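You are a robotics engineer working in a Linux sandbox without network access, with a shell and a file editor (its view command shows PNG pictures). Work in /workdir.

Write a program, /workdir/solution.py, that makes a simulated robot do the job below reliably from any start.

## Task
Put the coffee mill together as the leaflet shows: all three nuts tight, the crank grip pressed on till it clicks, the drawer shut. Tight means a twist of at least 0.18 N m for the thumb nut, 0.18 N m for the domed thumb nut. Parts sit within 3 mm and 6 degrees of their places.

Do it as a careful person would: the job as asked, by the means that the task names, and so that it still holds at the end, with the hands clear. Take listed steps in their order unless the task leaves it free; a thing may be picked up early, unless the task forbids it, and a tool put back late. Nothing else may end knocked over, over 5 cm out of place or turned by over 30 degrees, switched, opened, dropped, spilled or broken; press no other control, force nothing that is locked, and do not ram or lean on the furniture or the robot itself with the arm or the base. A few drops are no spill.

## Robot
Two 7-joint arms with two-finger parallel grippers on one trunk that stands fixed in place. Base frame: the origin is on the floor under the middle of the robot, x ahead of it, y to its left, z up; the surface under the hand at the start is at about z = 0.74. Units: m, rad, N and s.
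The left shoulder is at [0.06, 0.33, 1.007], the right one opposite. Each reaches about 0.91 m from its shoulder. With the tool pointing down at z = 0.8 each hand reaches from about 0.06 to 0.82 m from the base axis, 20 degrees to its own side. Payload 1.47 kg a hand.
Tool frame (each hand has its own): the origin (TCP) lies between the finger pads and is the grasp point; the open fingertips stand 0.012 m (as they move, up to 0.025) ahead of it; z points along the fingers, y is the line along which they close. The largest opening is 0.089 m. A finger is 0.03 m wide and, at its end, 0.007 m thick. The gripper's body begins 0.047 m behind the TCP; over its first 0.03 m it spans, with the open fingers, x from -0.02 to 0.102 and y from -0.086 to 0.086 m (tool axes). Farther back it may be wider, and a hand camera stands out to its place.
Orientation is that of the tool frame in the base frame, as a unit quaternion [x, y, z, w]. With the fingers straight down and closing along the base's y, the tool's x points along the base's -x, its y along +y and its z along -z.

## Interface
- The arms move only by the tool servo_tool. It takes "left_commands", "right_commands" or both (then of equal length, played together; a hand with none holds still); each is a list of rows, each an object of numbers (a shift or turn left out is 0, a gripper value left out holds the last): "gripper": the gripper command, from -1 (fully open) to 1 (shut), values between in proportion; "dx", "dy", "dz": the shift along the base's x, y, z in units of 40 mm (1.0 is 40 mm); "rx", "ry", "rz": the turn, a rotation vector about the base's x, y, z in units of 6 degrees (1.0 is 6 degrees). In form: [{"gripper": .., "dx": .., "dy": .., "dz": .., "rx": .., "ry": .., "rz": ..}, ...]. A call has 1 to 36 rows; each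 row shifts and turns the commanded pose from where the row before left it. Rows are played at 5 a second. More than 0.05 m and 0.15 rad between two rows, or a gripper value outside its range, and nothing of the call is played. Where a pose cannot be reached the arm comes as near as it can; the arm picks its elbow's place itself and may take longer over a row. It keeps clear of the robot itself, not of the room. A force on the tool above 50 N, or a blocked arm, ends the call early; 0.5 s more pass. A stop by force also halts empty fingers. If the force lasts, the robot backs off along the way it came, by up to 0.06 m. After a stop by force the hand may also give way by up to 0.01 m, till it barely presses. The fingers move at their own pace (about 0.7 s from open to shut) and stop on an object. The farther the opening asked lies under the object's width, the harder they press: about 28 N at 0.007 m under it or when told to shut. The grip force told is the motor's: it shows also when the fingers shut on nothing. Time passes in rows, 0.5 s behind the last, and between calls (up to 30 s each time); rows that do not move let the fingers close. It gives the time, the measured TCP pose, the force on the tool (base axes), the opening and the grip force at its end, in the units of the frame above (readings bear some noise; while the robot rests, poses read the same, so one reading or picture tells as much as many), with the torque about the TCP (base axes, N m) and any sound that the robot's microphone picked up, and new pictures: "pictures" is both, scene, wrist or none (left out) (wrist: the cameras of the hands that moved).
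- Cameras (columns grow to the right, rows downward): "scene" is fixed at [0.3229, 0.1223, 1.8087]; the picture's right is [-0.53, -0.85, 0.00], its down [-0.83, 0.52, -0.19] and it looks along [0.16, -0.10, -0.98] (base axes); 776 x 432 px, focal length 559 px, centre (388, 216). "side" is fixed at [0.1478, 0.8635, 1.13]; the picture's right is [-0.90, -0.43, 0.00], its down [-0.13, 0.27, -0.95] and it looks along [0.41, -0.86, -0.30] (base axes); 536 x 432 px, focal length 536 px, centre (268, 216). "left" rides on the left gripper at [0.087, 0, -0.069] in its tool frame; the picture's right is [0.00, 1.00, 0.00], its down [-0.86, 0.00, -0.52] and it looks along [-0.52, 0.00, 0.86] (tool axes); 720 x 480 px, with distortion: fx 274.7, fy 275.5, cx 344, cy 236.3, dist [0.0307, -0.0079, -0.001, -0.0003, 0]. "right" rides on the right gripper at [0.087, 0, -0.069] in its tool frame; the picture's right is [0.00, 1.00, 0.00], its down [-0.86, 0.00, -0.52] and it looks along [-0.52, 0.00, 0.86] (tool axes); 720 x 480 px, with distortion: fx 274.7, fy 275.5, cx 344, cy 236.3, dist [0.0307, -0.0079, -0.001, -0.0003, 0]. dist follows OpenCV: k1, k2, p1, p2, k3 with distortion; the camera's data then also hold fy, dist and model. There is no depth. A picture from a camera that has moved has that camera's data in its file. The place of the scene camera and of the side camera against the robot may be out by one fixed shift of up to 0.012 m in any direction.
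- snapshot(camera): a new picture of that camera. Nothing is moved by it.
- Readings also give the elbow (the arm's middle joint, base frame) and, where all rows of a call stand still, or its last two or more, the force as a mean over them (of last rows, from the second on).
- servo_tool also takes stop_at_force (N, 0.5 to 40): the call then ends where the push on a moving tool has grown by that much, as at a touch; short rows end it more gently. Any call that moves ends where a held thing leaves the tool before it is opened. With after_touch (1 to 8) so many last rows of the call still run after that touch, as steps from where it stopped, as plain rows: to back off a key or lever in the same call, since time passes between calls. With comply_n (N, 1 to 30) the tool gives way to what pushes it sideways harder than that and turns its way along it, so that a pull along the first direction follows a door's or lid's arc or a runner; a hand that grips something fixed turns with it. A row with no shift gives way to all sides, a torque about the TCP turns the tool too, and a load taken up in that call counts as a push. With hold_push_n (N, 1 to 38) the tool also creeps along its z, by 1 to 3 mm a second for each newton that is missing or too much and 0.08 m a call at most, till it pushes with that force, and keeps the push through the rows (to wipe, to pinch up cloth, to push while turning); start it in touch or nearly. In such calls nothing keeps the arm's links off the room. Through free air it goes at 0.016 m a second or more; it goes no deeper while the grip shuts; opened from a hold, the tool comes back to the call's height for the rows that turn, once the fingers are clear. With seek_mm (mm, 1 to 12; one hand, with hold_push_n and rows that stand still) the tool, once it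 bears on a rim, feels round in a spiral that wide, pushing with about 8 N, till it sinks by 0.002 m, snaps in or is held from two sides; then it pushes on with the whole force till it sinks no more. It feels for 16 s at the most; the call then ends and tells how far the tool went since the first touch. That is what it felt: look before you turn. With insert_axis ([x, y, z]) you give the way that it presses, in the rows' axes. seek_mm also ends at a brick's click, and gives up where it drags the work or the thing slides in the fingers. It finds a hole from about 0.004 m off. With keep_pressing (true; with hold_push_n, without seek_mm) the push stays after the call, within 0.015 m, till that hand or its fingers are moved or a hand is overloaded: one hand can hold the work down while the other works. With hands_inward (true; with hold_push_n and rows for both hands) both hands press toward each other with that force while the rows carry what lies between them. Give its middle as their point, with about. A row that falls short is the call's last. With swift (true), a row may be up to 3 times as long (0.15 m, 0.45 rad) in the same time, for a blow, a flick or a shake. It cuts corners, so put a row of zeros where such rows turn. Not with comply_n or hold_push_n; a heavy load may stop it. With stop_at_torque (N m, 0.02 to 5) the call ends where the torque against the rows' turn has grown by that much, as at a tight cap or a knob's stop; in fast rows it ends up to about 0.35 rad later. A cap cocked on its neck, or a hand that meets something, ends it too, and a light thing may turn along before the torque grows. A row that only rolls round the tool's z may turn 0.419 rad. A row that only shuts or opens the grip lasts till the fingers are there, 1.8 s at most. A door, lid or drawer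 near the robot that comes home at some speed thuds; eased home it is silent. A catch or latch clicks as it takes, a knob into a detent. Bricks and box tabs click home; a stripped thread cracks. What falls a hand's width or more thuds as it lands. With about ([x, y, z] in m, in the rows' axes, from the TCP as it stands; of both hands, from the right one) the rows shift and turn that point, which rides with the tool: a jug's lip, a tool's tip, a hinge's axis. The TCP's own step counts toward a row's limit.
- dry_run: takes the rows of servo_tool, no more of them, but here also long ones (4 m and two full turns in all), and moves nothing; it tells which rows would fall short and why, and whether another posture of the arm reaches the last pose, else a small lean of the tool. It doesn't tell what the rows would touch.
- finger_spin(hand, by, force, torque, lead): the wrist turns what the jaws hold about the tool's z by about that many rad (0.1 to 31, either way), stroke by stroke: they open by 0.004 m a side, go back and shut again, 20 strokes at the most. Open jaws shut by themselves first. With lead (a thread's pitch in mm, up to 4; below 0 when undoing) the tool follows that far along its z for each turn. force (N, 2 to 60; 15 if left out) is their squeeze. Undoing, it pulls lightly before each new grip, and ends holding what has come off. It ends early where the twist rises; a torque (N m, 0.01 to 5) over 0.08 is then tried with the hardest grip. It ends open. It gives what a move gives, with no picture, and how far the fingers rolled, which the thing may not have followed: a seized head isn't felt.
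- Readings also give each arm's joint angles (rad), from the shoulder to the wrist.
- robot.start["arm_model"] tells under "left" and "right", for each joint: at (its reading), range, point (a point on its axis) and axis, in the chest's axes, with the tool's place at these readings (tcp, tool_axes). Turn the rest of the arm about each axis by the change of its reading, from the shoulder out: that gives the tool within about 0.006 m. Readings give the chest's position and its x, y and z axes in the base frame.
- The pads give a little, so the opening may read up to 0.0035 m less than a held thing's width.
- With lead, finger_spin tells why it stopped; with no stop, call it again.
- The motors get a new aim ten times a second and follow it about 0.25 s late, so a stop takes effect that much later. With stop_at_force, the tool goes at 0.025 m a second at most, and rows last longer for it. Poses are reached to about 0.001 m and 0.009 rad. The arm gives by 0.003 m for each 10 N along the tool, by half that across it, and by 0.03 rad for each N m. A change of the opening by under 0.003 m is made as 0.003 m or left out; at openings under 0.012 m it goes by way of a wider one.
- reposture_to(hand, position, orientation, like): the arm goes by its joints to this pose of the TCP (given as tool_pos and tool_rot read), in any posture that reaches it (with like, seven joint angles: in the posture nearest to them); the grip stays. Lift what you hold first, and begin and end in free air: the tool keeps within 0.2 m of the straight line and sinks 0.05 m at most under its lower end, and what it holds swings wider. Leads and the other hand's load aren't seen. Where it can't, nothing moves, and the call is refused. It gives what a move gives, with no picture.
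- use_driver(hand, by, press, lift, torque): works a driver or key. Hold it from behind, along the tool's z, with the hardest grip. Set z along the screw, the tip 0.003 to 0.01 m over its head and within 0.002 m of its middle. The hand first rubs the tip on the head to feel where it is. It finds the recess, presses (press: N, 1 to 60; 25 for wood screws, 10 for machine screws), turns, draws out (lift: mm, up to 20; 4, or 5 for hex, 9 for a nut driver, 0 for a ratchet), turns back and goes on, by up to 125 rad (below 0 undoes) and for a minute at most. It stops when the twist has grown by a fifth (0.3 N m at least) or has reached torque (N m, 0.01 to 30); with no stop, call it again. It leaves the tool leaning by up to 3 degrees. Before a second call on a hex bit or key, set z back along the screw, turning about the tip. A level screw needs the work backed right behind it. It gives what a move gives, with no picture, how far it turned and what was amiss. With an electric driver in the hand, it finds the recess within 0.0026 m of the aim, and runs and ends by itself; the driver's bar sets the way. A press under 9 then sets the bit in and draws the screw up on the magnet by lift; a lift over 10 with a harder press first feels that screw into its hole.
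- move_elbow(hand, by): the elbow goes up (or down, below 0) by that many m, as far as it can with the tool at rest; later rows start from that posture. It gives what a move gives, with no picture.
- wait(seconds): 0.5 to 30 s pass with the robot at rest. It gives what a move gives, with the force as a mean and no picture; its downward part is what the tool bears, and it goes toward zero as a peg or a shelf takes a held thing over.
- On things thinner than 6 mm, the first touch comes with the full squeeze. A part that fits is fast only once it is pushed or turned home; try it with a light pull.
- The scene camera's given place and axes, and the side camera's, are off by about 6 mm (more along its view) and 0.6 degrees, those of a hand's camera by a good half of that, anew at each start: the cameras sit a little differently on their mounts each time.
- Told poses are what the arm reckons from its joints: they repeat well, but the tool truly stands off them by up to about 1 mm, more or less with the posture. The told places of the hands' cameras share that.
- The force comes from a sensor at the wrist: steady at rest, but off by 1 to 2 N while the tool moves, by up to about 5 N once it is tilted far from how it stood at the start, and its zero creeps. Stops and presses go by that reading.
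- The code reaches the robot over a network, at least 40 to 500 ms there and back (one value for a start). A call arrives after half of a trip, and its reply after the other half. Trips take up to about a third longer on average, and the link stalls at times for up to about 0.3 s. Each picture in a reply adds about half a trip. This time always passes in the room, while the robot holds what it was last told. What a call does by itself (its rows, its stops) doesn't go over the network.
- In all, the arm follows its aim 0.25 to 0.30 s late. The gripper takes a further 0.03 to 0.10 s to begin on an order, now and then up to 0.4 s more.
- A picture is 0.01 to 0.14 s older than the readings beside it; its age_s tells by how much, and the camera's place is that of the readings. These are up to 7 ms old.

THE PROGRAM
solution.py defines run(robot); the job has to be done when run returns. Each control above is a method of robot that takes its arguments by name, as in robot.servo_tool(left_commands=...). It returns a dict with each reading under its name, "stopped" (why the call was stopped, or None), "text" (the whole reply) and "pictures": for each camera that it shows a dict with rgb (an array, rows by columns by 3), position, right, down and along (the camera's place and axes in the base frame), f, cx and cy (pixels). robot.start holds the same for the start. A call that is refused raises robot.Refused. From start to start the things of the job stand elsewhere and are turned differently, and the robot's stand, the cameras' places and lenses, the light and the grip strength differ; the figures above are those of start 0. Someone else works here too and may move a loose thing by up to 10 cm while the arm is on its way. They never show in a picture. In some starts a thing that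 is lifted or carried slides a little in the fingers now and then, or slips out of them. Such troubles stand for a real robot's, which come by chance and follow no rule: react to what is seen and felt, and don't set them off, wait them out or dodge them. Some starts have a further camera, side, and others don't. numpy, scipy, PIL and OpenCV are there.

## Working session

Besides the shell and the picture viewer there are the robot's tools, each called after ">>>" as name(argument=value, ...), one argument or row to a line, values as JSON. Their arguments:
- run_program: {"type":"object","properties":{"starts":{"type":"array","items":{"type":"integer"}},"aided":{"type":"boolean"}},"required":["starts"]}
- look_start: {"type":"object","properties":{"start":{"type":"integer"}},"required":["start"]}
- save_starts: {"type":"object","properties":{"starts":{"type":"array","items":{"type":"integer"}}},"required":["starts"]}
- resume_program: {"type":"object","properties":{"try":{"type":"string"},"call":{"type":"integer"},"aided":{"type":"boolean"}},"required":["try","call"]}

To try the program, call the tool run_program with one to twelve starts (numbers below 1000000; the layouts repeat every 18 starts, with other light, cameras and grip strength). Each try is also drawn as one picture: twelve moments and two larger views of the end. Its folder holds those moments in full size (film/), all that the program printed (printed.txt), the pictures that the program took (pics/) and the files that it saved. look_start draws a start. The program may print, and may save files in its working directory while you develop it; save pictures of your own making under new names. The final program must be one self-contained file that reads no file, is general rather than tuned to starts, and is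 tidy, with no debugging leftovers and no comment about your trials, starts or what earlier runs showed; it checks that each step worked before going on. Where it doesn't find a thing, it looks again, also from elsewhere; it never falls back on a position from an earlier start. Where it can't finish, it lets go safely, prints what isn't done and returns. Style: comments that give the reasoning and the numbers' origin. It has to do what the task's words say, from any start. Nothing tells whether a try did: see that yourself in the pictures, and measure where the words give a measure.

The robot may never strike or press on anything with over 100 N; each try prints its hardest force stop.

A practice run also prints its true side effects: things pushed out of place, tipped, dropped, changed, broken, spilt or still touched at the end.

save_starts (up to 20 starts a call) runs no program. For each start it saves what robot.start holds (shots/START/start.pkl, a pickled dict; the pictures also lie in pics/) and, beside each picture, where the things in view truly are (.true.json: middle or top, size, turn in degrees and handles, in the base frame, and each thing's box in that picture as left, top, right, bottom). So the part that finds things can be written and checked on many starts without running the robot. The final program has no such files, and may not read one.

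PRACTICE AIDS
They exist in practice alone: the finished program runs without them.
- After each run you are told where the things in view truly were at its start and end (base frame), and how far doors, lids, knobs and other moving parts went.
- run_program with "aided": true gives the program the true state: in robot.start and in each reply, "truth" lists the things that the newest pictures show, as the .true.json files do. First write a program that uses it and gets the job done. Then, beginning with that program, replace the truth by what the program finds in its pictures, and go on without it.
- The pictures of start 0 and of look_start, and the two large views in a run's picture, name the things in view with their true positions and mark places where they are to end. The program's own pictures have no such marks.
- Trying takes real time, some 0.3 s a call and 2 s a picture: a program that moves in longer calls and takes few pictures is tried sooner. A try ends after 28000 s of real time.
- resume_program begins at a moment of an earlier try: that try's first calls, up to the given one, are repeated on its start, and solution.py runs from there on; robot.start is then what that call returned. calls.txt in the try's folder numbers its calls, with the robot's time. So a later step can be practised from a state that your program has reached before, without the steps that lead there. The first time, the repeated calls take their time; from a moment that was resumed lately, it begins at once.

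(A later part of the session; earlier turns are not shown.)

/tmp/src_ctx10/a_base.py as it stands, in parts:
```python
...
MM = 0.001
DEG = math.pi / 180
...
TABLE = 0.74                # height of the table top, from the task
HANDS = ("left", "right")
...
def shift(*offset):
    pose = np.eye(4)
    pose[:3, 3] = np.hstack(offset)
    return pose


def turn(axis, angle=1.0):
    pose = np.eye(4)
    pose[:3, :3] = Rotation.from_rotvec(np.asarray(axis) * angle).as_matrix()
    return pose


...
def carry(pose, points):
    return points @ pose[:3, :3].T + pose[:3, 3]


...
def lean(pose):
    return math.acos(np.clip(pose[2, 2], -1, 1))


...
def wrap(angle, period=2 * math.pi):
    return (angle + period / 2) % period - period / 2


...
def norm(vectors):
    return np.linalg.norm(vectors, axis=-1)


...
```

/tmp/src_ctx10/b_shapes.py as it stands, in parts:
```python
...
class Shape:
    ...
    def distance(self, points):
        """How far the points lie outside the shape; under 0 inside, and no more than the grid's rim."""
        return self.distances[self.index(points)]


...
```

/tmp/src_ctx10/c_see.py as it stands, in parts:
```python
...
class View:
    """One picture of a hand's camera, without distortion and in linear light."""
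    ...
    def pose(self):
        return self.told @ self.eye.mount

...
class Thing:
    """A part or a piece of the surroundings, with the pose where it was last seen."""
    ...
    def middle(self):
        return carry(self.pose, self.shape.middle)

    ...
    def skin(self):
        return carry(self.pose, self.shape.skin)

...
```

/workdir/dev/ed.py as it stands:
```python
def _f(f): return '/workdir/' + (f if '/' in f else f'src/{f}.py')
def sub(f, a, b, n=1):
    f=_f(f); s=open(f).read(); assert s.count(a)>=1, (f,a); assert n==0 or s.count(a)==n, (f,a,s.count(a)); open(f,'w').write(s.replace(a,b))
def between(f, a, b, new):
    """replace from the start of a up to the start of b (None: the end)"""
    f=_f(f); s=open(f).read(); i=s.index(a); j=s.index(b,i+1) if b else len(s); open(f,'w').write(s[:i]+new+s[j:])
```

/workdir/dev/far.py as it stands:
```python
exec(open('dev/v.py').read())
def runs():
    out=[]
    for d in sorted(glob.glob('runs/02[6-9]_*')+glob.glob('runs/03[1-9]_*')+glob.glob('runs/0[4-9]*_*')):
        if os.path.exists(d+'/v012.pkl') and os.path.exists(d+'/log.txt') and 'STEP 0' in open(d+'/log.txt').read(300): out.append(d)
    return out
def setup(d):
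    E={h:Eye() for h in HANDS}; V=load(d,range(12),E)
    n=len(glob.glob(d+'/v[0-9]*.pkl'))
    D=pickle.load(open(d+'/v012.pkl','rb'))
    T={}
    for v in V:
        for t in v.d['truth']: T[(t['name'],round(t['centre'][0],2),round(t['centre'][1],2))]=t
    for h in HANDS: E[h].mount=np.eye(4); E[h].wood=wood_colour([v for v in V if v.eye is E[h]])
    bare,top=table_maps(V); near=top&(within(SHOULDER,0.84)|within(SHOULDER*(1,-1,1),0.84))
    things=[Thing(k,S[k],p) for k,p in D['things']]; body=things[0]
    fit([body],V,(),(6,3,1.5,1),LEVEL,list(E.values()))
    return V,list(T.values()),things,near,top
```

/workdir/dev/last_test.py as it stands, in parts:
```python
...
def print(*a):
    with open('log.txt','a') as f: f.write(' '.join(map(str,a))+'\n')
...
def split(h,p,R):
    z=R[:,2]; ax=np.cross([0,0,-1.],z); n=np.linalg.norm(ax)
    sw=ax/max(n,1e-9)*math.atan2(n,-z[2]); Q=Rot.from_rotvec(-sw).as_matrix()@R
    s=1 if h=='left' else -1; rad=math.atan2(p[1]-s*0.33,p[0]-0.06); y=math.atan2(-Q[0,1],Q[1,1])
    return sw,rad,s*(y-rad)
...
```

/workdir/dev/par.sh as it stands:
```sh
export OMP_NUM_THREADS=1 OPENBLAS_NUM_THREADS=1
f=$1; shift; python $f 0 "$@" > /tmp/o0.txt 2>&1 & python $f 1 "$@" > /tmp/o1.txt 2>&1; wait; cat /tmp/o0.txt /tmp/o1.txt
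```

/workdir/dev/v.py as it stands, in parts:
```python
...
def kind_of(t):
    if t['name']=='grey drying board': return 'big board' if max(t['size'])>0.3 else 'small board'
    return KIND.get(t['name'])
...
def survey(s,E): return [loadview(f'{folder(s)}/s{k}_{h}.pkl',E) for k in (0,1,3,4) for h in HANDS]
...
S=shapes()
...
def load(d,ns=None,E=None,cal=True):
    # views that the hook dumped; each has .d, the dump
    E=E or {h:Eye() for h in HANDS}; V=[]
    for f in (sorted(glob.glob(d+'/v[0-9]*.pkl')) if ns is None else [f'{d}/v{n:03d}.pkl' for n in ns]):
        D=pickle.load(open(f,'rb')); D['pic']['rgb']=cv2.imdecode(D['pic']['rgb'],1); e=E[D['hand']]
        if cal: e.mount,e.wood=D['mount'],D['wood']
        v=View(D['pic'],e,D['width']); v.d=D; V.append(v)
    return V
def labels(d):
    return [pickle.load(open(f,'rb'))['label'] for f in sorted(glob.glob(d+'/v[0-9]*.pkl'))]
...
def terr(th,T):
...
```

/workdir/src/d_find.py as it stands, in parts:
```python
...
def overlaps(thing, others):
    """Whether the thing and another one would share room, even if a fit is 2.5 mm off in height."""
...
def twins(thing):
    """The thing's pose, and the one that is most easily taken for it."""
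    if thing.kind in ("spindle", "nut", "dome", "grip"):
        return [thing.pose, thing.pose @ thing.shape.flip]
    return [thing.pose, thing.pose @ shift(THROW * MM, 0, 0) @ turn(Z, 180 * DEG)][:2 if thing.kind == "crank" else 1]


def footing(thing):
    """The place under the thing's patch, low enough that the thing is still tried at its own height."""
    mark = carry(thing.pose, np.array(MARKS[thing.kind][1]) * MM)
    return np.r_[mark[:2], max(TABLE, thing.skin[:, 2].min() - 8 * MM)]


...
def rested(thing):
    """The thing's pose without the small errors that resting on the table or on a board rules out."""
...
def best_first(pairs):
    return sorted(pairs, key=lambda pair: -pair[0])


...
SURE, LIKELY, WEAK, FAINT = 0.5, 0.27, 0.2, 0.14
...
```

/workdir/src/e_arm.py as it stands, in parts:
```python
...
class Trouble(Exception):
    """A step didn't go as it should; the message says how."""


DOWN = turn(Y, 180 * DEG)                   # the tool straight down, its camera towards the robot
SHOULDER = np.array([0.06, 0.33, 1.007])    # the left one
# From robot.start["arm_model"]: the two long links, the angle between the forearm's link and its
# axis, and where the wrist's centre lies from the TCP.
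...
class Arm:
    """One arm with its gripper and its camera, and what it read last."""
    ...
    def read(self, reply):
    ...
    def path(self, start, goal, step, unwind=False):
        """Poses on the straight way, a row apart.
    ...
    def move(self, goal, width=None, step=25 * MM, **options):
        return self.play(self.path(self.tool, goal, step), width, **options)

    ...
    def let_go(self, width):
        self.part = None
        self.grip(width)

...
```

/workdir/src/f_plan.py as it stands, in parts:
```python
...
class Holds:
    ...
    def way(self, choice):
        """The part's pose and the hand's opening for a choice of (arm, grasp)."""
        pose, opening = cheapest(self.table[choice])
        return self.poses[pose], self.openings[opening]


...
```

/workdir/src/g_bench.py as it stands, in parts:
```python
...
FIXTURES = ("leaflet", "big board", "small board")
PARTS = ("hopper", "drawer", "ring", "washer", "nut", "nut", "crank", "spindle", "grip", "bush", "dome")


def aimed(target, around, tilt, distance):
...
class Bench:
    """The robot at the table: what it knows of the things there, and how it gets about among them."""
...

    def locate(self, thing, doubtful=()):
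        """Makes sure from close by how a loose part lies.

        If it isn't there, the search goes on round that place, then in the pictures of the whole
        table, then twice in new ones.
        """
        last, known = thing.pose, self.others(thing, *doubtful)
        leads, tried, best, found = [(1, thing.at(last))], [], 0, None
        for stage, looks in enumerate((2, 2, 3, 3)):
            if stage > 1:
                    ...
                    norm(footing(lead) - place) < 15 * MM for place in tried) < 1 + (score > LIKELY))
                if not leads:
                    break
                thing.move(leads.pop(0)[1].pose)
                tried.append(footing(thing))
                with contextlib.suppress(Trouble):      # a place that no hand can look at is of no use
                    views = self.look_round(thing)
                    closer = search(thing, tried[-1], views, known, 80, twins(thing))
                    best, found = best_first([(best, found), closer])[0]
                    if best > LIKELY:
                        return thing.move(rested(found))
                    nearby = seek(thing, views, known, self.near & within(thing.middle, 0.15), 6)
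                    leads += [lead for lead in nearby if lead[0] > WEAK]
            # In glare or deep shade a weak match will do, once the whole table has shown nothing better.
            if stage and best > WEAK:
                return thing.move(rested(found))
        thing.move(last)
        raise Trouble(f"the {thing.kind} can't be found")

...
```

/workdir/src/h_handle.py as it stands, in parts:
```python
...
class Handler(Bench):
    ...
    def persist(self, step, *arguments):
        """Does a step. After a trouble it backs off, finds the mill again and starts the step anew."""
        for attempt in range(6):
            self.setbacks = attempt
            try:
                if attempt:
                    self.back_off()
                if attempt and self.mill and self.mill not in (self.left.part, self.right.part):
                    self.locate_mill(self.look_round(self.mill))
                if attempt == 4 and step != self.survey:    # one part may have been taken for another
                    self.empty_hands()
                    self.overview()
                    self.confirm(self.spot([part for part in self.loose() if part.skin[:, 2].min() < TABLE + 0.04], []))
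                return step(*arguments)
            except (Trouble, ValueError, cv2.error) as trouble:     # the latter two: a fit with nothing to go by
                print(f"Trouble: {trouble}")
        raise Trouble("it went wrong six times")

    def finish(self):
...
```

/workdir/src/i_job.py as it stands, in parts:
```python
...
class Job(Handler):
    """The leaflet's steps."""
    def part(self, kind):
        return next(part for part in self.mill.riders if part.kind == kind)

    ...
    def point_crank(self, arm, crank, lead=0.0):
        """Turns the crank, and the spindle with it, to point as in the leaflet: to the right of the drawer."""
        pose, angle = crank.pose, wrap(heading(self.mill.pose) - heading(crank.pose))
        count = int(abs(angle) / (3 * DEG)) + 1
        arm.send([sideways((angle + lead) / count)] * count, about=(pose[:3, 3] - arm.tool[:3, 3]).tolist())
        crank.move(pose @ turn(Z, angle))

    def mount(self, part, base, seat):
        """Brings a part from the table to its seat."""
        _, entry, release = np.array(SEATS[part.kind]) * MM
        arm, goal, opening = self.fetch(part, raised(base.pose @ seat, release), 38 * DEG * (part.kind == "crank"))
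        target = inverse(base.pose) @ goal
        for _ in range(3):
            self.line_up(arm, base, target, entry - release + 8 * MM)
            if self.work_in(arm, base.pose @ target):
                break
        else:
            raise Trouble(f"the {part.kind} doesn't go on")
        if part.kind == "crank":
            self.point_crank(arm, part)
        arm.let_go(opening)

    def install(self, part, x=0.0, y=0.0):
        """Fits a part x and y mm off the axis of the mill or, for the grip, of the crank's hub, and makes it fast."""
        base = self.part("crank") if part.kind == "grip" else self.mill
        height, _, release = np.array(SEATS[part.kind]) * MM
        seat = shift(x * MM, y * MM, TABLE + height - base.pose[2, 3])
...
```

```bash
cd /workdir; cat > dev/replay.py <<'EOF'
# feeds the pictures of an unaided run to the survey
exec(open('/workdir/dev/v.py').read())
import json
np.set_printoptions(precision=3,suppress=True,linewidth=200)
def picfiles(d): return sorted((f for f in glob.glob(d+'/pics/*.png') if not os.path.basename(f).startswith('000')),key=lambda f:int(os.path.basename(f).split('_')[0]))
def picture(f):
    p=json.load(open(f[:-4]+'.json')); p['rgb']=cv2.imread(f)[:,:,::-1].copy(); return p
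class R:
    Refused=RuntimeError
    start={f'{h}_{k}':v for h in HANDS for k,v in (('tool_pos',[0.4,0,1]),('tool_rot',[0,1,0,0]),('wrist_force',[0,0,0]),('ft_torque',[0,0,0]),('joint angles',[0]*7),('gripper_width',0.089))}
def bench(d):
    global make_shapes
    make_shapes=lambda:S
    b=Job(R()); F=picfiles(d); b.n=0; b.F=F
    def view(n):
        f=F[n]; h='left' if 'left' in f else 'right'
        v=View(picture(f),(b.left if h=='left' else b.right).eye,0.089); v.number=n; return v
    def look(arm): b.n+=1; return view(b.n-1)
    b.view=view; Arm.look=look; Bench.travel=lambda *a,**k:None
    return b
EOF
cat > /tmp/r1.py <<'EOF'
exec(open('/workdir/dev/replay.py').read())
b=bench('runs/036_start101')
_seek=seek
def seek(thing,views,*a):
    r=_seek(thing,views,*a); print('seek',thing.kind,len(views),[(round(float(s),2),t.middle.round(3).tolist(),round(lean(t.pose)/DEG)) for s,t in r[:4]],flush=True); return r
_search=search
def search(thing,place,views,known,tries=4,h=()):
    r=_search(thing,place,views,known,tries,h)
    if tries>4: print('  close',thing.kind,[v.number for v in views],round(float(r[0]),2),r[1].middle,round(lean(r[1].pose)/DEG),flush=True)
    return r
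try: b.survey()
except Trouble as e: print(e)
print(b.n)
pickle.dump(([(t.kind,t.pose) for t in b.things],[(a.eye.mount,a.eye.wood) for a in b.arms],b.near,b.n),open('/tmp/s101.pkl','wb'))
EOF
time timeout 570 python /tmp/r1.py
```

```text
seek body 12 [(0.36, [0.637, 0.145, 0.793], 1), (0.14, [0.65, 0.156, 0.798], 0), (0.08, [0.618, 0.161, 0.801], 0), (0.06, [0.645, 0.492, 0.8], 0)]
seek hopper 12 [(0.62, [0.567, -0.225, 0.773], 1), (0.0, [0.636, 0.144, 0.765], 0)]
seek leaflet 12 [(0.59, [0.854, 0.077, 0.876], 0), (0.0, [0.567, 0.137, 0.872], 0)]
seek big board 12 [(0.53, [0.54, -0.136, 0.748], 0), (0.0, [0.636, 0.144, 0.749], 0)]
seek small board 12 [(0.59, [0.567, 0.388, 0.743], 0), (0.0, [0.636, 0.144, 0.745], 0)]
seek drawer 12 [(0.47, [0.645, 0.489, 0.772], 6), (0.16, [0.677, 0.011, 0.763], 2), (0.14, [0.774, -0.17, 0.773], 2), (0.11, [0.55, 0.525, 0.761], 1)]
seek ring 12 [(0.77, [0.598, 0.003, 0.76], 0), (0.0, [0.636, 0.144, 0.753], 0)]
seek washer 12 [(0.63, [0.458, -0.047, 0.752], 0), (0.0, [0.636, 0.144, 0.745], 0)]
seek nut 12 [(0.61, [0.487, 0.403, 0.756], 4), (0.0, [0.636, 0.144, 0.749], 0)]
seek nut 12 [(0.57, [0.555, 0.302, 0.756], 0), (0.0, [0.636, 0.144, 0.749], 0)]
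seek crank 12 [(0.52, [0.505, 0.431, 0.749], 0), (0.0, [0.632, 0.186, 0.75], 0)]
seek spindle 12 [(0.42, [0.492, 0.028, 0.809], 0), (0.25, [0.485, -0.015, 0.803], 0), (0.21, [0.451, -0.16, 0.749], 94), (0.19, [0.472, 0.355, 0.748], 91)]
seek grip 12 [(0.54, [0.505, -0.129, 0.765], 0), (0.0, [0.636, 0.144, 0.758], 0)]
seek bush 12 [(0.41, [0.632, -0.121, 0.767], 29), (0.24, [0.605, -0.432, 0.758], 49), (0.2, [0.547, -0.116, 0.752], 52), (0.17, [0.662, -0.346, 0.75], 50)]
seek dome 12 [(0.4, [0.45, -0.207, 0.759], 0), (0.36, [0.634, -0.123, 0.756], 10), (0.24, [0.551, -0.116, 0.752], 25), (0.17, [0.496, 0.023, 0.752], 19)]
  close spindle [12, 13, 14] 0.4 [0.492 0.027 0.808] 0
  close drawer [15, 16, 17] 0.44 [0.644 0.488 0.772] 6
  close dome [18, 19, 20] 0.47 [ 0.45  -0.207  0.759] 0
  close bush [21, 22, 23] 0.2 [ 0.63  -0.12   0.759] 0
seek bush 3 [(0.19, [0.634, -0.121, 0.761], 7), (0.17, [0.629, -0.104, 0.749], 18), (0.15, [0.545, -0.117, 0.751], 50), (0.14, [0.628, -0.033, 0.752], 21)]
seek bush 12 [(0.25, [0.57, -0.535, 0.751], 40), (0.24, [0.605, -0.432, 0.758], 49), (0.23, [0.604, -0.432, 0.759], 48), (0.21, [0.738, -0.347, 0.75], 50)]
  close bush [24, 25, 26] 0.1 [ 0.559 -0.539  0.75 ] 50
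seek bush 3 [(0.1, [0.603, -0.411, 0.759], 57), (0.1, [0.661, -0.537, 0.759], 50), (0.1, [0.614, -0.422, 0.753], 23), (0.09, [0.684, -0.537, 0.751], 47)]
  close bush [27, 28, 29] 0.11 [ 0.609 -0.423  0.761] 50
seek bush 3 [(0.2, [0.609, -0.543, 0.748], 90), (0.19, [0.682, -0.335, 0.765], 83), (0.19, [0.608, -0.542, 0.749], 90), (0.19, [0.666, -0.351, 0.746], 35)]
seek bush 12 [(0.26, [0.484, -0.02, 0.756], 49), (0.2, [0.643, -0.435, 0.754], 55), (0.19, [0.843, -0.129, 0.749], 90), (0.19, [0.634, -0.356, 0.746], 0)]
  close bush [42, 43, 44] 0.06 [ 0.472 -0.03   0.765] 45
seek bush 3 [(0.17, [0.532, -0.139, 0.756], 28), (0.12, [0.458, 0.025, 0.749], 20), (0.11, [0.544, -0.113, 0.751], 27), (0.1, [0.563, -0.119, 0.75], 5)]
  close bush [45, 46, 47] 0.05 [ 0.74  -0.342  0.766] 59
seek bush 3 [(0.14, [0.625, -0.412, 0.746], 33), (0.13, [0.643, -0.448, 0.748], 39), (0.11, [0.753, -0.432, 0.751], 52), (0.11, [0.631, -0.29, 0.749], 25)]
  close bush [48, 49, 50] 0.12 [ 0.638 -0.366  0.746] 86
seek bush 3 [(0.21, [0.601, -0.495, 0.764], 90), (0.11, [0.662, -0.354, 0.748], 18), (0.1, [0.771, -0.41, 0.752], 77), (0.1, [0.678, -0.381, 0.754], 81)]
seek bush 12 [(0.2, [0.548, -0.116, 0.751], 50), (0.18, [0.566, -0.114, 0.75], 9), (0.16, [0.646, -0.436, 0.75], 50), (0.15, [0.629, -0.411, 0.749], 49)]
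  close bush [63, 64, 65] 0.05 [ 0.504 -0.537  0.752] 50
seek bush 3 [(0.23, [0.624, -0.461, 0.747], 28), (0.23, [0.624, -0.461, 0.747], 28), (0.17, [0.365, -0.518, 0.757], 23), (0.11, [0.376, -0.534, 0.755], 16)]
  close bush [66, 67, 68] 0.08 [ 0.625 -0.459  0.744] 43
seek bush 3 [(0.26, [0.669, -0.351, 0.745], 35), (0.23, [0.754, -0.529, 0.764], 52), (0.13, [0.637, -0.537, 0.754], 84), (0.12, [0.682, -0.336, 0.764], 93)]
  close bush [69, 70, 71] 0.07 [ 0.666 -0.359  0.754] 50
seek bush 3 [(0.23, [0.774, -0.42, 0.748], 55), (0.12, [0.632, -0.409, 0.75], 38), (0.11, [0.626, -0.289, 0.75], 27), (0.09, [0.641, -0.469, 0.761], 11)]
the bush can't be found
72
real	3m16.615s
user	3m21.198s
sys	0m2.261s
```

```bash
cd /workdir; cat > /tmp/r2.py <<'EOF'
exec(open('/workdir/dev/replay.py').read())
b=bench('runs/036_start101')
P=pickle.load(open('/tmp/s101.pkl','rb'))
for a,(m,w) in zip(b.arms,P[1]): a.eye.mount,a.eye.wood=m,w
b.things=[Thing(k,S[k],p) for k,p in P[0]]; b.mill=b.things[0]; b.views=[1]
b.n=75
_seek=seek
def seek(thing,views,*a):
    r=_seek(thing,views,*a); print('seek',thing.kind,len(views),[(round(float(s),2),t.middle.round(3).tolist(),round(lean(t.pose)/DEG)) for s,t in r[:3]],flush=True); return r
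_search=search
def search(thing,place,views,known,tries=4,h=()):
    r=_search(thing,place,views,known,tries,h)
    if tries>4: print('  close',thing.kind,[v.number for v in views],round(float(r[0]),2),r[1].middle,round(lean(r[1].pose)/DEG),flush=True)
    return r
try: b.survey()
except Trouble as e: print(e)
print(b.n)
EOF
time timeout 570 python /tmp/r2.py | cut -c1-200
```

```text
seek body 12 [(0.51, [0.636, 0.143, 0.792], 0), (0.0, [0.0, 0.0, 0.051], 0)]
seek hopper 12 [(0.62, [0.568, -0.225, 0.772], 0), (0.0, [0.636, 0.144, 0.765], 0)]
seek leaflet 12 [(0.59, [0.854, 0.077, 0.875], 0), (0.0, [0.705, 0.151, 0.872], 0)]
seek big board 12 [(0.52, [0.54, -0.136, 0.748], 0), (0.0, [0.636, 0.144, 0.749], 0)]
seek small board 12 [(0.57, [0.567, 0.388, 0.743], 0), (0.0, [0.636, 0.144, 0.745], 0)]
seek drawer 12 [(0.46, [0.645, 0.489, 0.771], 6), (0.16, [0.678, 0.01, 0.764], 3), (0.14, [0.683, -0.244, 0.764], 2)]
seek ring 12 [(0.78, [0.598, 0.003, 0.76], 0), (0.0, [0.636, 0.144, 0.753], 0)]
seek washer 12 [(0.64, [0.458, -0.047, 0.753], 0), (0.0, [0.636, 0.144, 0.745], 0)]
seek nut 12 [(0.55, [0.555, 0.302, 0.756], 0), (0.0, [0.636, 0.144, 0.749], 0)]
seek nut 12 [(0.6, [0.488, 0.403, 0.756], 7), (0.0, [0.636, 0.144, 0.749], 0)]
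seek crank 12 [(0.56, [0.59, -0.119, 0.759], 1), (0.17, [0.572, 0.462, 0.754], 0), (0.0, [0.641, 0.102, 0.75], 0)]
seek spindle 12 [(0.4, [0.492, 0.028, 0.81], 0), (0.23, [0.485, -0.014, 0.808], 1), (0.19, [0.451, -0.162, 0.751], 93)]
seek grip 12 [(0.52, [0.505, -0.129, 0.765], 0), (0.0, [0.636, 0.144, 0.758], 0)]
seek bush 12 [(0.48, [0.528, 0.464, 0.755], 3), (0.28, [0.452, -0.205, 0.767], 29), (0.26, [0.484, -0.02, 0.758], 50)]
seek dome 12 [(0.41, [0.531, 0.469, 0.756], 131), (0.4, [0.45, -0.207, 0.759], 1), (0.2, [0.519, -0.539, 0.753], 141)]
  close spindle [87, 88, 89] 0.4 [0.492 0.028 0.808] 0
  close drawer [90, 91, 92] 0.43 [0.644 0.489 0.772] 6
  close dome [93, 94, 95] 0.35 [0.527 0.462 0.753] 22
  close bush [96, 97, 98] 0.0 [0.528 0.464 0.754] 0
seek bush 3 [(0.15, [0.518, 0.311, 0.751], 29), (0.15, [0.514, 0.331, 0.762], 27), (0.09, [0.547, 0.482, 0.751], 57)]
seek bush 12 [(0.28, [0.484, -0.02, 0.756], 50), (0.28, [0.452, -0.205, 0.767], 29), (0.24, [0.602, -0.424, 0.766], 43)]
  close bush [99, 100, 101] 0.0 [ 0.484 -0.02   0.756] 50
seek bush 3 [(0.13, [0.489, -0.02, 0.757], 45), (0.11, [0.527, -0.136, 0.758], 93), (0.1, [0.457, 0.024, 0.749], 20)]
  close bush [102, 103, 104] 0.26 [ 0.448 -0.206  0.766] 20
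seek bush 3 [(0.29, [0.448, -0.206, 0.765], 20), (0.13, [0.479, -0.193, 0.757], 55), (0.11, [0.495, -0.245, 0.753], 28)]
105
real	2m16.909s
user	2m20.294s
sys	0m1.563s
```

```bash
cd /workdir; cat dev/close2.py; ls dev
```

```text
# close views of the runs: search from a slightly wrong place, errors against the truth
exec(open('dev/far.py').read())
import itertools
kinds=sys.argv[2].split(','); most=int(sys.argv[3])
R=[d for d in runs() if os.path.exists(d+'/state01.pkl')]
seen=set(); R=[d for d in R[::-1] if not (d.split('start')[1] in seen or seen.add(d.split('start')[1]))]
for kind in kinds:
    out=[]
    for d in R[:most][int(sys.argv[1])::2]:
        L=labels(d)
        for lab,g in itertools.groupby(enumerate(L),key=lambda x:x[1]):
            ns=[i for i,_ in g]
            if lab!=('locate',kind) or len(ns)<3: continue
            V=load(d,ns[:3]); T=[t for t in V[-1].d['truth'] if kind_of(t)==kind]
            th=[Thing(k,S[k],p) for k,p in V[0].d['things']]; me=[t for t in th if t.kind==kind]
            if not T or not me: continue
            g=min(me,key=lambda t:norm(t.middle-T[0]['centre']))
            if terr(g,T)[1][0]>10: continue
            oth=[t for t in th if t is not g]
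            s,f=search(g,footing(g),V,oth,20,twins(g)); e=terr(f,T)[1]
            out.append(f"{s:.2f}"+(f"!{d[-2:]}({e[0]:.0f},{e[1]:.0f})" if e[0]>3 or abs(e[1])>5 else ''))
            break
    print(kind,' '.join(out),flush=True)
ba.py
ba2.py
ba3.py
cal2.py
cal_ref.pkl
cam.py
close2.py
collect.py
data.py
dims.py
e1.py
e2.py
ed.py
far.py
far2.py
fing.py
fing2.py
held.py
held2.py
hook.py
last_test.py
lay.py
lg.sh
lib0.py
lib1.py
m0.py
m1.py
mk.sh
mock.py
mont.py
par.sh
poses.pkl
probe.py
probe.sh
rect.py
replay.py
sheet.py
t1.py
t2.py
trace.py
truth.py
tune.py
v.py
```

```bash
cd /workdir; cat > /tmp/e.py <<'EOF'
exec(open('/workdir/dev/ed.py').read())
between('d_find','def overlaps(thing, others):','def twins(thing):','''def overlaps(thing, others):
    """Whether the thing and another one would share room, even if a fit is 2.5 mm off in height."""
    def sunk(one, into):
        inner = carry(one.pose, one.shape.skin[:500] - 2 * MM * one.shape.skin_out[:500])
        floor = (-np.inf, -np.inf, TABLE + 2 * MM)      # there is no getting out through the table
        return all((into.distance(np.maximum(inner + error * MM * Z, floor)) < -1 * MM).mean() > 0.06
                   for error in (-2.5, 2.5))

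    return any(sunk(thing, other) or sunk(other, thing) for other in others)


''')
EOF
python /tmp/e.py
cat > dev/cross.py <<'EOF'
# close views of the runs: how the other kinds match at a part's place
exec(open('dev/far.py').read())
import itertools
kinds=sys.argv[2].split(','); rivals=sys.argv[3].split(','); most=int(sys.argv[4])
R=[d for d in runs() if os.path.exists(d+'/state01.pkl')]
seen=set(); R=[d for d in R[::-1] if not (d.split('start')[1] in seen or seen.add(d.split('start')[1]))]
for kind in kinds:
    out=[]
    for d in R[:most][int(sys.argv[1])::2]:
        L=labels(d)
        for lab,g in itertools.groupby(enumerate(L),key=lambda x:x[1]):
            ns=[i for i,_ in g]
            if lab!=('locate',kind) or len(ns)<3: continue
            V=load(d,ns[:3]); T=[t for t in V[-1].d['truth'] if kind_of(t)==kind]
            th=[Thing(k,S[k],p) for k,p in V[0].d['things']]; me=[t for t in th if t.kind==kind]
            if not T or not me: continue
            g=min(me,key=lambda t:norm(t.middle-T[0]['centre']))
            if terr(g,T)[1][0]>10: continue
            oth=[t for t in th if t is not g]
            s,f=search(g,footing(g),V,oth,20,twins(g))
            t0=time.time()
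            r=[f"{k[:2]}{search(Thing(k,S[k],np.eye(4)),footing(f),V,oth,4)[0]:.2f}" for k in rivals if k!=kind]
            out.append(f"{d.split('start')[1]}:{s:.2f}/"+'/'.join(r))
            break
    print(kind,' '.join(out),f'{time.time()-t0:.1f}s',flush=True)
EOF
time timeout 575 sh dev/par.sh dev/cross.py bush,dome bush,dome,crank 36
```

```text
bush 89:0.48/do0.14/cr0.10 81:0.45/do0.10/cr0.12 77:0.57/do0.19/cr0.16 73:0.49/do0.21/cr0.18 70:0.52/do0.00/cr0.00 66:0.51/do0.00/cr0.00 62:0.55/do0.21/cr0.14 58:0.54/do0.21/cr0.20 52:0.58/do0.28/cr0.00 49:0.54/do0.34/cr0.14 47:0.57/do0.00/cr0.17 43:0.47/do0.22/cr0.20 40:0.56/do0.20/cr0.20 24:0.38/do0.13/cr0.10 21:0.44/do0.28/cr0.18 18:0.52/do0.00/cr0.20 4.7s
dome 89:0.45/bu0.22/cr0.21 81:0.40/bu0.25/cr0.10 77:0.38/bu0.24/cr0.18 73:0.43/bu0.23/cr0.14 70:0.44/bu0.21/cr0.11 66:0.38/bu0.24/cr0.07 62:0.50/bu0.15/cr0.13 58:0.37/bu0.21/cr0.12 52:0.38/bu0.22/cr0.09 49:0.41/bu0.18/cr0.08 47:0.42/bu0.08/cr0.19 43:0.39/bu0.16/cr0.17 40:0.45/bu0.23/cr0.24 28:0.45/bu0.15/cr0.16 24:0.41/bu0.14/cr0.12 21:0.30/bu0.16/cr-0.02 18:0.44/bu0.15/cr0.27 5.3s
bush 86:0.58/do0.00/cr0.19 78:0.41/do0.13/cr0.05 74:0.50/do0.34/cr0.13 72:0.51/do0.00/cr0.21 69:0.62/do0.00/cr0.00 61:0.54/do0.24/cr0.20 53:0.60/do0.16/cr0.19 48:0.52/do0.25/cr0.11 42:0.42/do0.11/cr0.10 32:0.45/do0.23/cr0.19 27:0.41/do0.11/cr0.11 23:0.57/do0.23/cr0.11 20:0.57/do0.00/cr0.00 1:0.56/do0.23/cr0.19 4.8s
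dome 86:0.41/bu0.28/cr0.13 78:0.34/bu0.12/cr0.12 74:0.43/bu0.17/cr0.13 72:0.46/bu0.16/cr0.22 69:0.46/bu0.14/cr0.14 65:0.44/bu0.15/cr0.23 61:0.36/bu0.20/cr0.19 53:0.43/bu0.14/cr0.08 51:0.32/bu0.20/cr0.13 48:0.41/bu0.20/cr0.11 44:0.50/bu0.17/cr0.17 42:0.41/bu0.14/cr0.19 32:0.38/bu0.16/cr0.14 27:0.41/bu0.23/cr0.11 23:0.37/bu0.23/cr0.18 20:0.42/bu0.18/cr0.12 1:0.42/bu0.24/cr0.14 4.0s
real	3m34.412s
user	6m19.859s
sys	0m4.982s
```

```bash
cd /workdir; time timeout 500 sh dev/par.sh dev/cross.py crank bush,dome 36; cat > /tmp/ends.py <<'EOF'
exec(open('dev/far.py').read())
for d in runs():
    if 'put together' not in open(d+'/printed.txt').read(): continue
    fs=sorted(glob.glob(d+'/v[0-9]*.pkl')); T={}
    for f in fs[-8:]:
        for t in pickle.load(open(f,'rb'))['truth']: T[kind_of(t)]=t
    b=T['body']; B=turn(Z,b['yaw']*DEG)[:2,:2]
    def off(k,ref=(0,0)): return np.round((np.array(T[k]['centre'][:2])-b['centre'][:2])@B*1000-ref,1).tolist() if k in T else None
    print(d[5:],'hop',off('hopper'),'spi',off('spindle'),T['spindle']['tilt'],'dome',off('dome'),'grip',off('grip',(85,0)),'crank',round(wrap(T['crank']['yaw']-b['yaw'],360),1),T['crank']['tilt'])
EOF
python /tmp/ends.py
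```

```text
crank 89:0.52/bu0.18/do0.23 81:0.50/bu0.19/do0.23 77:0.57/bu0.24/do0.31 73:0.54/bu0.24/do0.23 70:0.52/bu0.21/do0.25 66:0.60/bu0.23/do0.28 62:0.56/bu0.23/do0.30 52:0.51/bu0.19/do0.24 49:0.29/bu0.06/do0.12 47:0.50/bu0.20/do0.20 43:0.53/bu0.16/do0.31 40:0.51/bu0.26/do0.25 21:0.48/bu0.20/do0.21 18:0.49/bu0.20/do0.20 0.7s
crank 86:0.54/bu0.22/do0.23 78:0.52/bu0.24/do0.25 74:0.54/bu0.26/do0.22 72:0.53/bu0.22/do0.24 69:0.54/bu0.32/do0.31 61:0.52/bu0.22/do0.31 53:0.50/bu0.15/do0.24 42:0.55/bu0.21/do0.25 32:0.53/bu0.25/do0.23 27:0.44/bu0.18/do0.22 23:0.56/bu0.23/do0.25 20:0.55/bu0.23/do0.23 1:0.56/bu0.20/do0.25 0.7s
real	1m21.475s
user	2m34.956s
sys	0m1.082s
```

```bash
cd /workdir; cat runs/035_start72/printed.txt | tail -3; tail -5 runs/035_start72/log.txt | cut -c1-250; sed -i "s/if 'put together' not in open(d+'\/printed.txt').read(): continue/if not os.path.exists(d+'\/state12.pkl'): continue/" /tmp/ends.py; ls runs/035_start72 | grep state | tr '\n' ' '; python /tmp/ends.py
```

```text
Trouble: the mill's body doesn't show
Trouble: the crank doesn't go on
done
[1473 2642s]   picked w 4.1 F [-1.2 -0.3 -1. ]
[1484 2665s]     . stop_at_force True [ 0.2  0.  -2.9] z 800.7 yaw -92 F [-1.5 -0.1  0.4] Tz -0.04 w 4.1
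[1492 2686s]     . stop_at_force True [ -4.6 -68.2   9.3] z 791.2 yaw -93 F [-0.9  0.9  0. ] Tz 0.04 w 0.0
[1500 2698s]   seated True drawer 0.30 [-0.2 -0.4  0.2] [0. 0. 0.] | mill 0.38 err [0.9 1.  0.3] lean 0/0 yaw 0.4
[1508 2717s] END cpu 267
state01.pkl state02.pkl state03.pkl state04.pkl state05.pkl state06.pkl state07.pkl state08.pkl state09.pkl state10.pkl state11.pkl state12.pkl 028_start0 hop [1.0, -0.0] spi [1.0, -0.0] 2 dome [3.0, -1.1] grip [2.0, 0.5] crank 0.0 2
028_start1 hop [-1.0, 0.2] spi [0.0, 0.0] 1 dome [0.0, 0.0] grip [-0.6, -0.4] crank 0.0 1
029_start18 hop [1.0, -0.1] spi [1.0, -0.1] 2 dome [3.0, 0.8] grip [2.2, 1.4] crank 0.0 2
029_start20 hop [-0.2, -1.0] spi [0.0, 0.0] 0 dome [0.0, 0.0] grip [0.1, 2.8] crank 2.0 0
029_start21 hop [-1.0, 0.0] spi [0.0, 0.0] 1 dome [1.0, 1.0] grip [0.1, 6.5] crank 4.0 1
029_start23 hop [-0.8, 0.6] spi [0.0, 0.0] 1 dome [1.4, 0.2] grip [0.4, -3.6] crank -3.0 1
029_start27 hop [-0.3, -1.0] spi [0.0, 0.0] 0 dome [0.0, 0.0] grip [-1.1, 11.7] crank 8.0 0
029_start32 hop [0.0, 0.0] spi [0.9, -0.3] 1 dome [2.2, 0.3] grip [1.6, -1.7] crank -1.0 1
033_start61 hop [0.0, 0.0] spi [1.0, -0.1] 1 dome [2.0, -0.1] grip [2.1, -1.1] crank 0.0 1
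033_start62 hop [0.7, -1.2] spi [1.0, -0.3] 1 dome [2.9, -0.9] grip [2.3, 1.6] crank 2.0 1
033_start66 hop [0.0, 0.0] spi [0.9, -0.5] 1 dome [2.2, -0.2] grip [1.3, 1.8] crank 1.0 1
033_start69 hop [0.0, 0.0] spi [0.9, -0.4] 1 dome [1.3, 0.6] grip [1.5, 2.1] crank 1.0 1
033_start70 hop [-0.1, -1.0] spi [0.0, 0.0] 1 dome [1.0, -0.1] grip [0.7, -0.9] crank 0.0 1
035_start72 hop [0.0, 0.0] spi [0.0, 0.0] 1 dome [2.0, 0.1] grip [1.1, 0.5] crank 0.0 1
035_start73 hop [-0.1, -1.0] spi [1.0, -0.1] 1 dome [1.8, -1.3] grip [2.0, 0.9] crank 1.0 1
035_start74 hop [0.0, 0.0] spi [1.0, -0.0] 1 dome [2.0, -0.1] grip [2.1, 1.0] crank 0.0 1
035_start77 hop [0.8, -0.5] spi [0.8, -0.5] 2 dome [3.1, -0.7] grip [2.7, 0.6] crank 1.0 2
035_start78 hop [1.0, -0.1] spi [1.0, -0.1] 1 dome [3.1, 0.7] grip [2.5, 1.4] crank 1.0 1
035_start81 hop [0.0, 0.0] spi [1.0, -0.1] 2 dome [2.0, -0.2] grip [2.2, 4.4] crank 3.0 2
035_start86 hop [1.0, -0.1] spi [1.0, -0.1] 2 dome [3.0, -0.4] grip [2.0, 0.9] crank 1.0 2
035_start89 hop [0.0, 0.0] spi [0.0, 0.0] 1 dome [1.2, 0.7] grip [2.0, 2.1] crank 1.0 1
```

```bash
cd /workdir; cat > /tmp/lean.py <<'EOF'
exec(open('dev/far.py').read())
import itertools
for d in runs()[-10:]:
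    if not os.path.exists(d+'/state12.pkl'): continue
    out=[]; last=None
    for f in sorted(glob.glob(d+'/v[0-9]*.pkl')):
        D=pickle.load(open(f,'rb')); T={kind_of(t):t for t in D['truth']}
        if not all(k in T for k in('body','spindle','crank')) or T['crank']['centre'][2]<0.89 or D['held']=='crank': continue
        b=T['body']; B=turn(Z,b['yaw']*DEG)[:2,:2]
        c=T['crank']; hub=np.array(c['centre'][:2])-0.042*np.array([math.cos(c['yaw']*DEG),math.sin(c['yaw']*DEG)])
        o=np.round((hub-b['centre'][:2])@B*1000,1)
        dz=T['dome']['centre'][2] if 'dome' in T else 0; gz=T['grip']['centre'][2] if 'grip' in T else 0
        stage='G' if 0.91<gz<0.93 and D['held']!='grip' else 'D' if 0.92<dz<0.925 else 'd' if 0.925<dz<0.935 else 'c'
        if stage=='G' and D['label'] and 'drawer' in str(D['label']): stage='E'
        s=f"{stage}:{T['spindle']['tilt']}({o[0]:.0f},{o[1]:.0f})"
        if s!=last: out.append(s); last=s
    print(d[9:],' '.join(out))
EOF
python /tmp/lean.py; python - <<'EOF'
import pickle,glob
D=pickle.load(open(sorted(glob.glob('/workdir/runs/035_start77/v[0-9]*.pkl'))[-1],'rb'))
for t in D['truth'][:14]: print({k:v for k,v in t.items() if k not in('box','size')})
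EOF
cat dev/probe.py; sed -n 80,200p dev/hook.py | cut -c1-220
```

```text
start69 c:1(1,1) d:0(1,-1) D:0(0,0) G:1(1,-0) E:1(1,-0)
start70 c:1(0,-1) d:0(0,0) D:0(0,-0) G:1(1,-0) G:1(1,-1) E:1(1,-1)
start72 c:0(108,560) c:1(1,0) d:0(0,1) D:0(0,0) G:1(1,0) E:1(1,0)
start73 c:0(1,-1) d:0(0,-1) D:0(0,-1) G:1(1,-2) G:1(1,-1) E:1(1,-1)
start74 c:1(1,1) d:0(1,0) D:0(0,0) G:1(1,-0) G:1(1,0) E:1(1,0)
start77 c:1(2,0) d:0(2,-1) d:1(2,-1) D:0(1,-0) G:1(2,-1) G:2(2,-1) E:2(2,-1)
start78 c:1(1,0) d:0(1,0) D:0(1,0) G:1(2,0) E:1(2,0)
start81 c:0(118,-265) c:1(1,-1) d:0(1,-0) D:1(1,0) G:2(2,0) G:2(2,-0) E:2(2,-0)
start86 c:1(1,-0) d:0(0,-1) D:0(0,0) G:1(1,-0) G:2(2,-1) E:2(2,-1) E:2(3,0)
start89 c:0(1,-0) d:0(0,1) D:0(-0,-0) G:1(1,0) E:1(1,0)
{'name': 'coffee mill body', 'centre': [0.548, 0.203, 0.791], 'yaw': -148.0, 'tilt': 0, 'foot_top_z': [0.74, 0.842]}
{'name': 'burr spindle', 'centre': [0.547, 0.203, 0.864], 'yaw': -156.0, 'tilt': 2, 'foot_top_z': [0.804, 0.924]}
{'name': 'ring burr', 'centre': [0.547, 0.204, 0.824], 'yaw': -94.0, 'tilt': 0, 'foot_top_z': [0.812, 0.836]}
{'name': 'red hopper', 'centre': [0.547, 0.203, 0.85], 'yaw': -147.0, 'tilt': 0, 'foot_top_z': [0.826, 0.874]}
{'name': 'white bush', 'centre': [0.546, 0.203, 0.88], 'yaw': 40.0, 'tilt': 0, 'foot_top_z': [0.874, 0.886]}
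{'name': 'thrust washer', 'centre': [0.546, 0.203, 0.89], 'yaw': -19.0, 'tilt': 0, 'foot_top_z': [0.886, 0.894]}
{'name': 'crank', 'centre': [0.51, 0.18, 0.903], 'yaw': -147.0, 'tilt': 2, 'foot_top_z': [0.891, 0.914]}
{'name': 'grounds drawer', 'centre': [0.537, 0.222, 0.777], 'yaw': -148.0, 'tilt': 0, 'foot_top_z': [0.753, 0.801]}
{'name': 'thumb nut', 'centre': [0.532, 0.131, 0.839], 'yaw': 129.0, 'tilt': 0, 'foot_top_z': [0.831, 0.847]}
{'name': 'thumb nut', 'centre': [0.564, 0.275, 0.839], 'yaw': 122.0, 'tilt': 0, 'foot_top_z': [0.831, 0.847]}
{'name': 'domed thumb nut', 'centre': [0.545, 0.202, 0.923], 'yaw': -109.0, 'tilt': 2, 'foot_top_z': [0.912, 0.935]}
{'name': 'crank grip', 'centre': [0.474, 0.156, 0.914], 'yaw': 67.0, 'tilt': 2, 'foot_top_z': [0.896, 0.932]}
{'name': 'grey drying board', 'centre': [0.572, 0.453, 0.744], 'yaw': -91.0, 'tilt': 0, 'foot_top_z': [0.74, 0.748]}
{'name': 'coffee mill leaflet', 'centre': [0.896, 0.167, 0.873], 'yaw': -90.0, 'tilt': 0, 'foot_top_z': [0.74, 1.005]}
def probe(job):
    nut = job.loose('nut')[0]; job.note(nut, True)
    job.locate_mill(job.look_round(job.mill))
    nut.move(job.mill.pose @ shift(-STUD * MM, -STUD * MM, 0.097))
    old = Arm.send
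    def send(arm, steps, width=None, **o):
        r = old(arm, steps, width, **o)
        log('  s', len(steps), ','.join(o), _mm(arm.tool[:3, 3] - nut.pose[:3, 3]), f'yaw {yaw(arm.tool)/DEG:.0f}', 'F', arm.force, 'T', arm.torque, f'w {arm.width*1000:.1f}')
        return r
    Arm.send = send
    job.screw(nut)
    job.left.look(); log([(t['centre'], t['yaw']) for t in _STATE['truth'] if _kind(t) == 'body'])
    job.park(job.left); Arm.send = old
    job.look_round(job.mill, 1); log([(t['centre'], t['yaw']) for t in _STATE['truth'] if _kind(t) == 'body'])
```

```bash
cd /workdir; cat > /tmp/e.py <<'EOF'
exec(open('/workdir/dev/ed.py').read())
sub('e_arm','''    """A step didn't go as it should; the message says how."""
''','''    """A step didn't go as it should; the message says how."""


class Lost(Trouble):
    """A part shows nowhere on the table."""
''')
sub('g_bench','''"spindle", "grip", "bush", "dome")
''','''"spindle", "grip", "bush", "dome")
LOOKALIKES = ("bush", "dome", "crank")      # pale and round, as is the crank's hub
''')
sub('g_bench','''    def locate(self, thing, doubtful=()):
''','''    def rival(self, score, found, views, known):
        """The look-alike, if any, that matches clearly better where a part was found. It is noted there."""
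        if found.kind not in LOOKALIKES or not FAINT < score < SURE:
            return None
        offers = [(*search(other, footing(found), views, [thing for thing in known if thing is not other]), other)
                  for other in self.things if other.kind in LOOKALIKES and other.kind != found.kind]
        for better, there, other in best_first(offers):
            if better > max(score + 0.1, LIKELY) and overlaps(there, [found]):
                other.move(rested(there))
                return other
        return None

    def locate(self, thing, doubtful=()):
''')
sub('g_bench','''                    best, found = best_first([(best, found), closer])[0]
''','''                    if rival := self.rival(*closer, views, known):
                        known.append(rival)
                    else:
                        best, found = best_first([(best, found), closer])[0]
''')
sub('g_bench','''        raise Trouble(f"the {thing.kind} can't be found")''','''        raise Lost(f"the {thing.kind} can't be found")''')
sub('h_handle','''        for attempt in range(6):
            self.setbacks = attempt
''','''        lost = False
        for attempt in range(6):
            self.setbacks = attempt
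''')
sub('h_handle','''                if attempt == 4 and step != self.survey:    # one part may have been taken for another
''','''                if (lost or attempt == 4) and step != self.survey:      # one part may have been taken for another
''')
sub('h_handle','''                print(f"Trouble: {trouble}")
''','''                print(f"Trouble: {trouble}")
                lost = isinstance(trouble, Lost)
''')
sub('i_job','''            self.point_crank(arm, part)
        arm.let_go(opening)
''','''            self.point_crank(arm, part)
        if part.kind == "hopper":
            # The crank's weight will tip the spindle to its side, as far as the hopper's hub lets it.
            # So the hopper takes up its 0.7 mm of play on the studs the other way.
            arm.move(shift(-1.5 * MM * base.pose[:3, 0]) @ arm.tool)
        arm.let_go(opening)
''')
EOF
python /tmp/e.py; awk 'length>120{print FILENAME": "FNR": "length}' src/*.py; (timeout 280 python /tmp/r1.py 2>&1 | cut -c1-170 | sed -n 11,22p) > /tmp/a1.txt & timeout 280 python /tmp/r2.py 2>&1 | cut -c1-170 | sed -n 11,24p; wait; echo; cat /tmp/a1.txt
```

```text
seek crank 12 [(0.56, [0.59, -0.119, 0.759], 1), (0.17, [0.572, 0.462, 0.754], 0), (0.0, [0.641, 0.102, 0.75], 0)]
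seek spindle 12 [(0.4, [0.492, 0.028, 0.81], 0), (0.23, [0.485, -0.014, 0.808], 1), (0.19, [0.451, -0.162, 0.751], 93)]
seek grip 12 [(0.52, [0.505, -0.129, 0.765], 0), (0.0, [0.636, 0.144, 0.758], 0)]
seek bush 12 [(0.48, [0.528, 0.464, 0.755], 3), (0.28, [0.452, -0.205, 0.767], 29), (0.26, [0.484, -0.02, 0.758], 50)]
seek dome 12 [(0.41, [0.531, 0.469, 0.756], 131), (0.4, [0.45, -0.207, 0.759], 1), (0.2, [0.519, -0.539, 0.753], 141)]
  close spindle [87, 88, 89] 0.4 [0.492 0.028 0.808] 0
  close drawer [90, 91, 92] 0.43 [0.644 0.489 0.772] 6
  close dome [93, 94, 95] 0.35 [0.527 0.462 0.753] 22
seek dome 3 [(0.13, [0.516, 0.447, 0.765], 26), (0.1, [0.494, 0.464, 0.757], 51), (0.1, [0.482, 0.438, 0.752], 90)]
seek dome 12 [(0.4, [0.45, -0.207, 0.759], 1), (0.2, [0.519, -0.539, 0.753], 141), (0.18, [0.605, -0.426, 0.757], 25)]
  close dome [96, 97, 98] 0.0 [ 0.45  -0.207  0.759] 1
seek dome 3 [(0.0, [0.45, -0.207, 0.759], 1)]
  close dome [99, 100, 101] 0.0 [ 0.519 -0.539  0.753] 141
seek dome 3 [(0.0, [0.519, -0.539, 0.753], 141)]

seek crank 12 [(0.57, [0.59, -0.119, 0.759], 2), (0.26, [0.509, 0.429, 0.752], 25), (0.23, [0.454, -0.252, 0.753], 25), (0.0, [0.632, 0.186, 0.75], 0)]
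seek spindle 12 [(0.42, [0.492, 0.028, 0.809], 0), (0.25, [0.485, -0.015, 0.803], 0), (0.23, [0.452, -0.163, 0.751], 98), (0.13, [0.521, -0.154, 0.751], 97)]
seek grip 12 [(0.54, [0.505, -0.129, 0.765], 0), (0.0, [0.636, 0.144, 0.758], 0)]
seek bush 12 [(0.56, [0.528, 0.465, 0.754], 0), (0.0, [0.636, 0.144, 0.747], 0)]
seek dome 12 [(0.4, [0.45, -0.207, 0.759], 0), (0.18, [0.623, -0.147, 0.752], 25), (0.17, [0.496, 0.023, 0.752], 19), (0.09, [0.602, -0.432, 0.755], 6)]
  close spindle [12, 13, 14] 0.4 [0.492 0.027 0.808] 0
  close drawer [15, 16, 17] 0.44 [0.644 0.488 0.772] 6
  close dome [18, 19, 20] 0.47 [ 0.45  -0.207  0.759] 0
21
```

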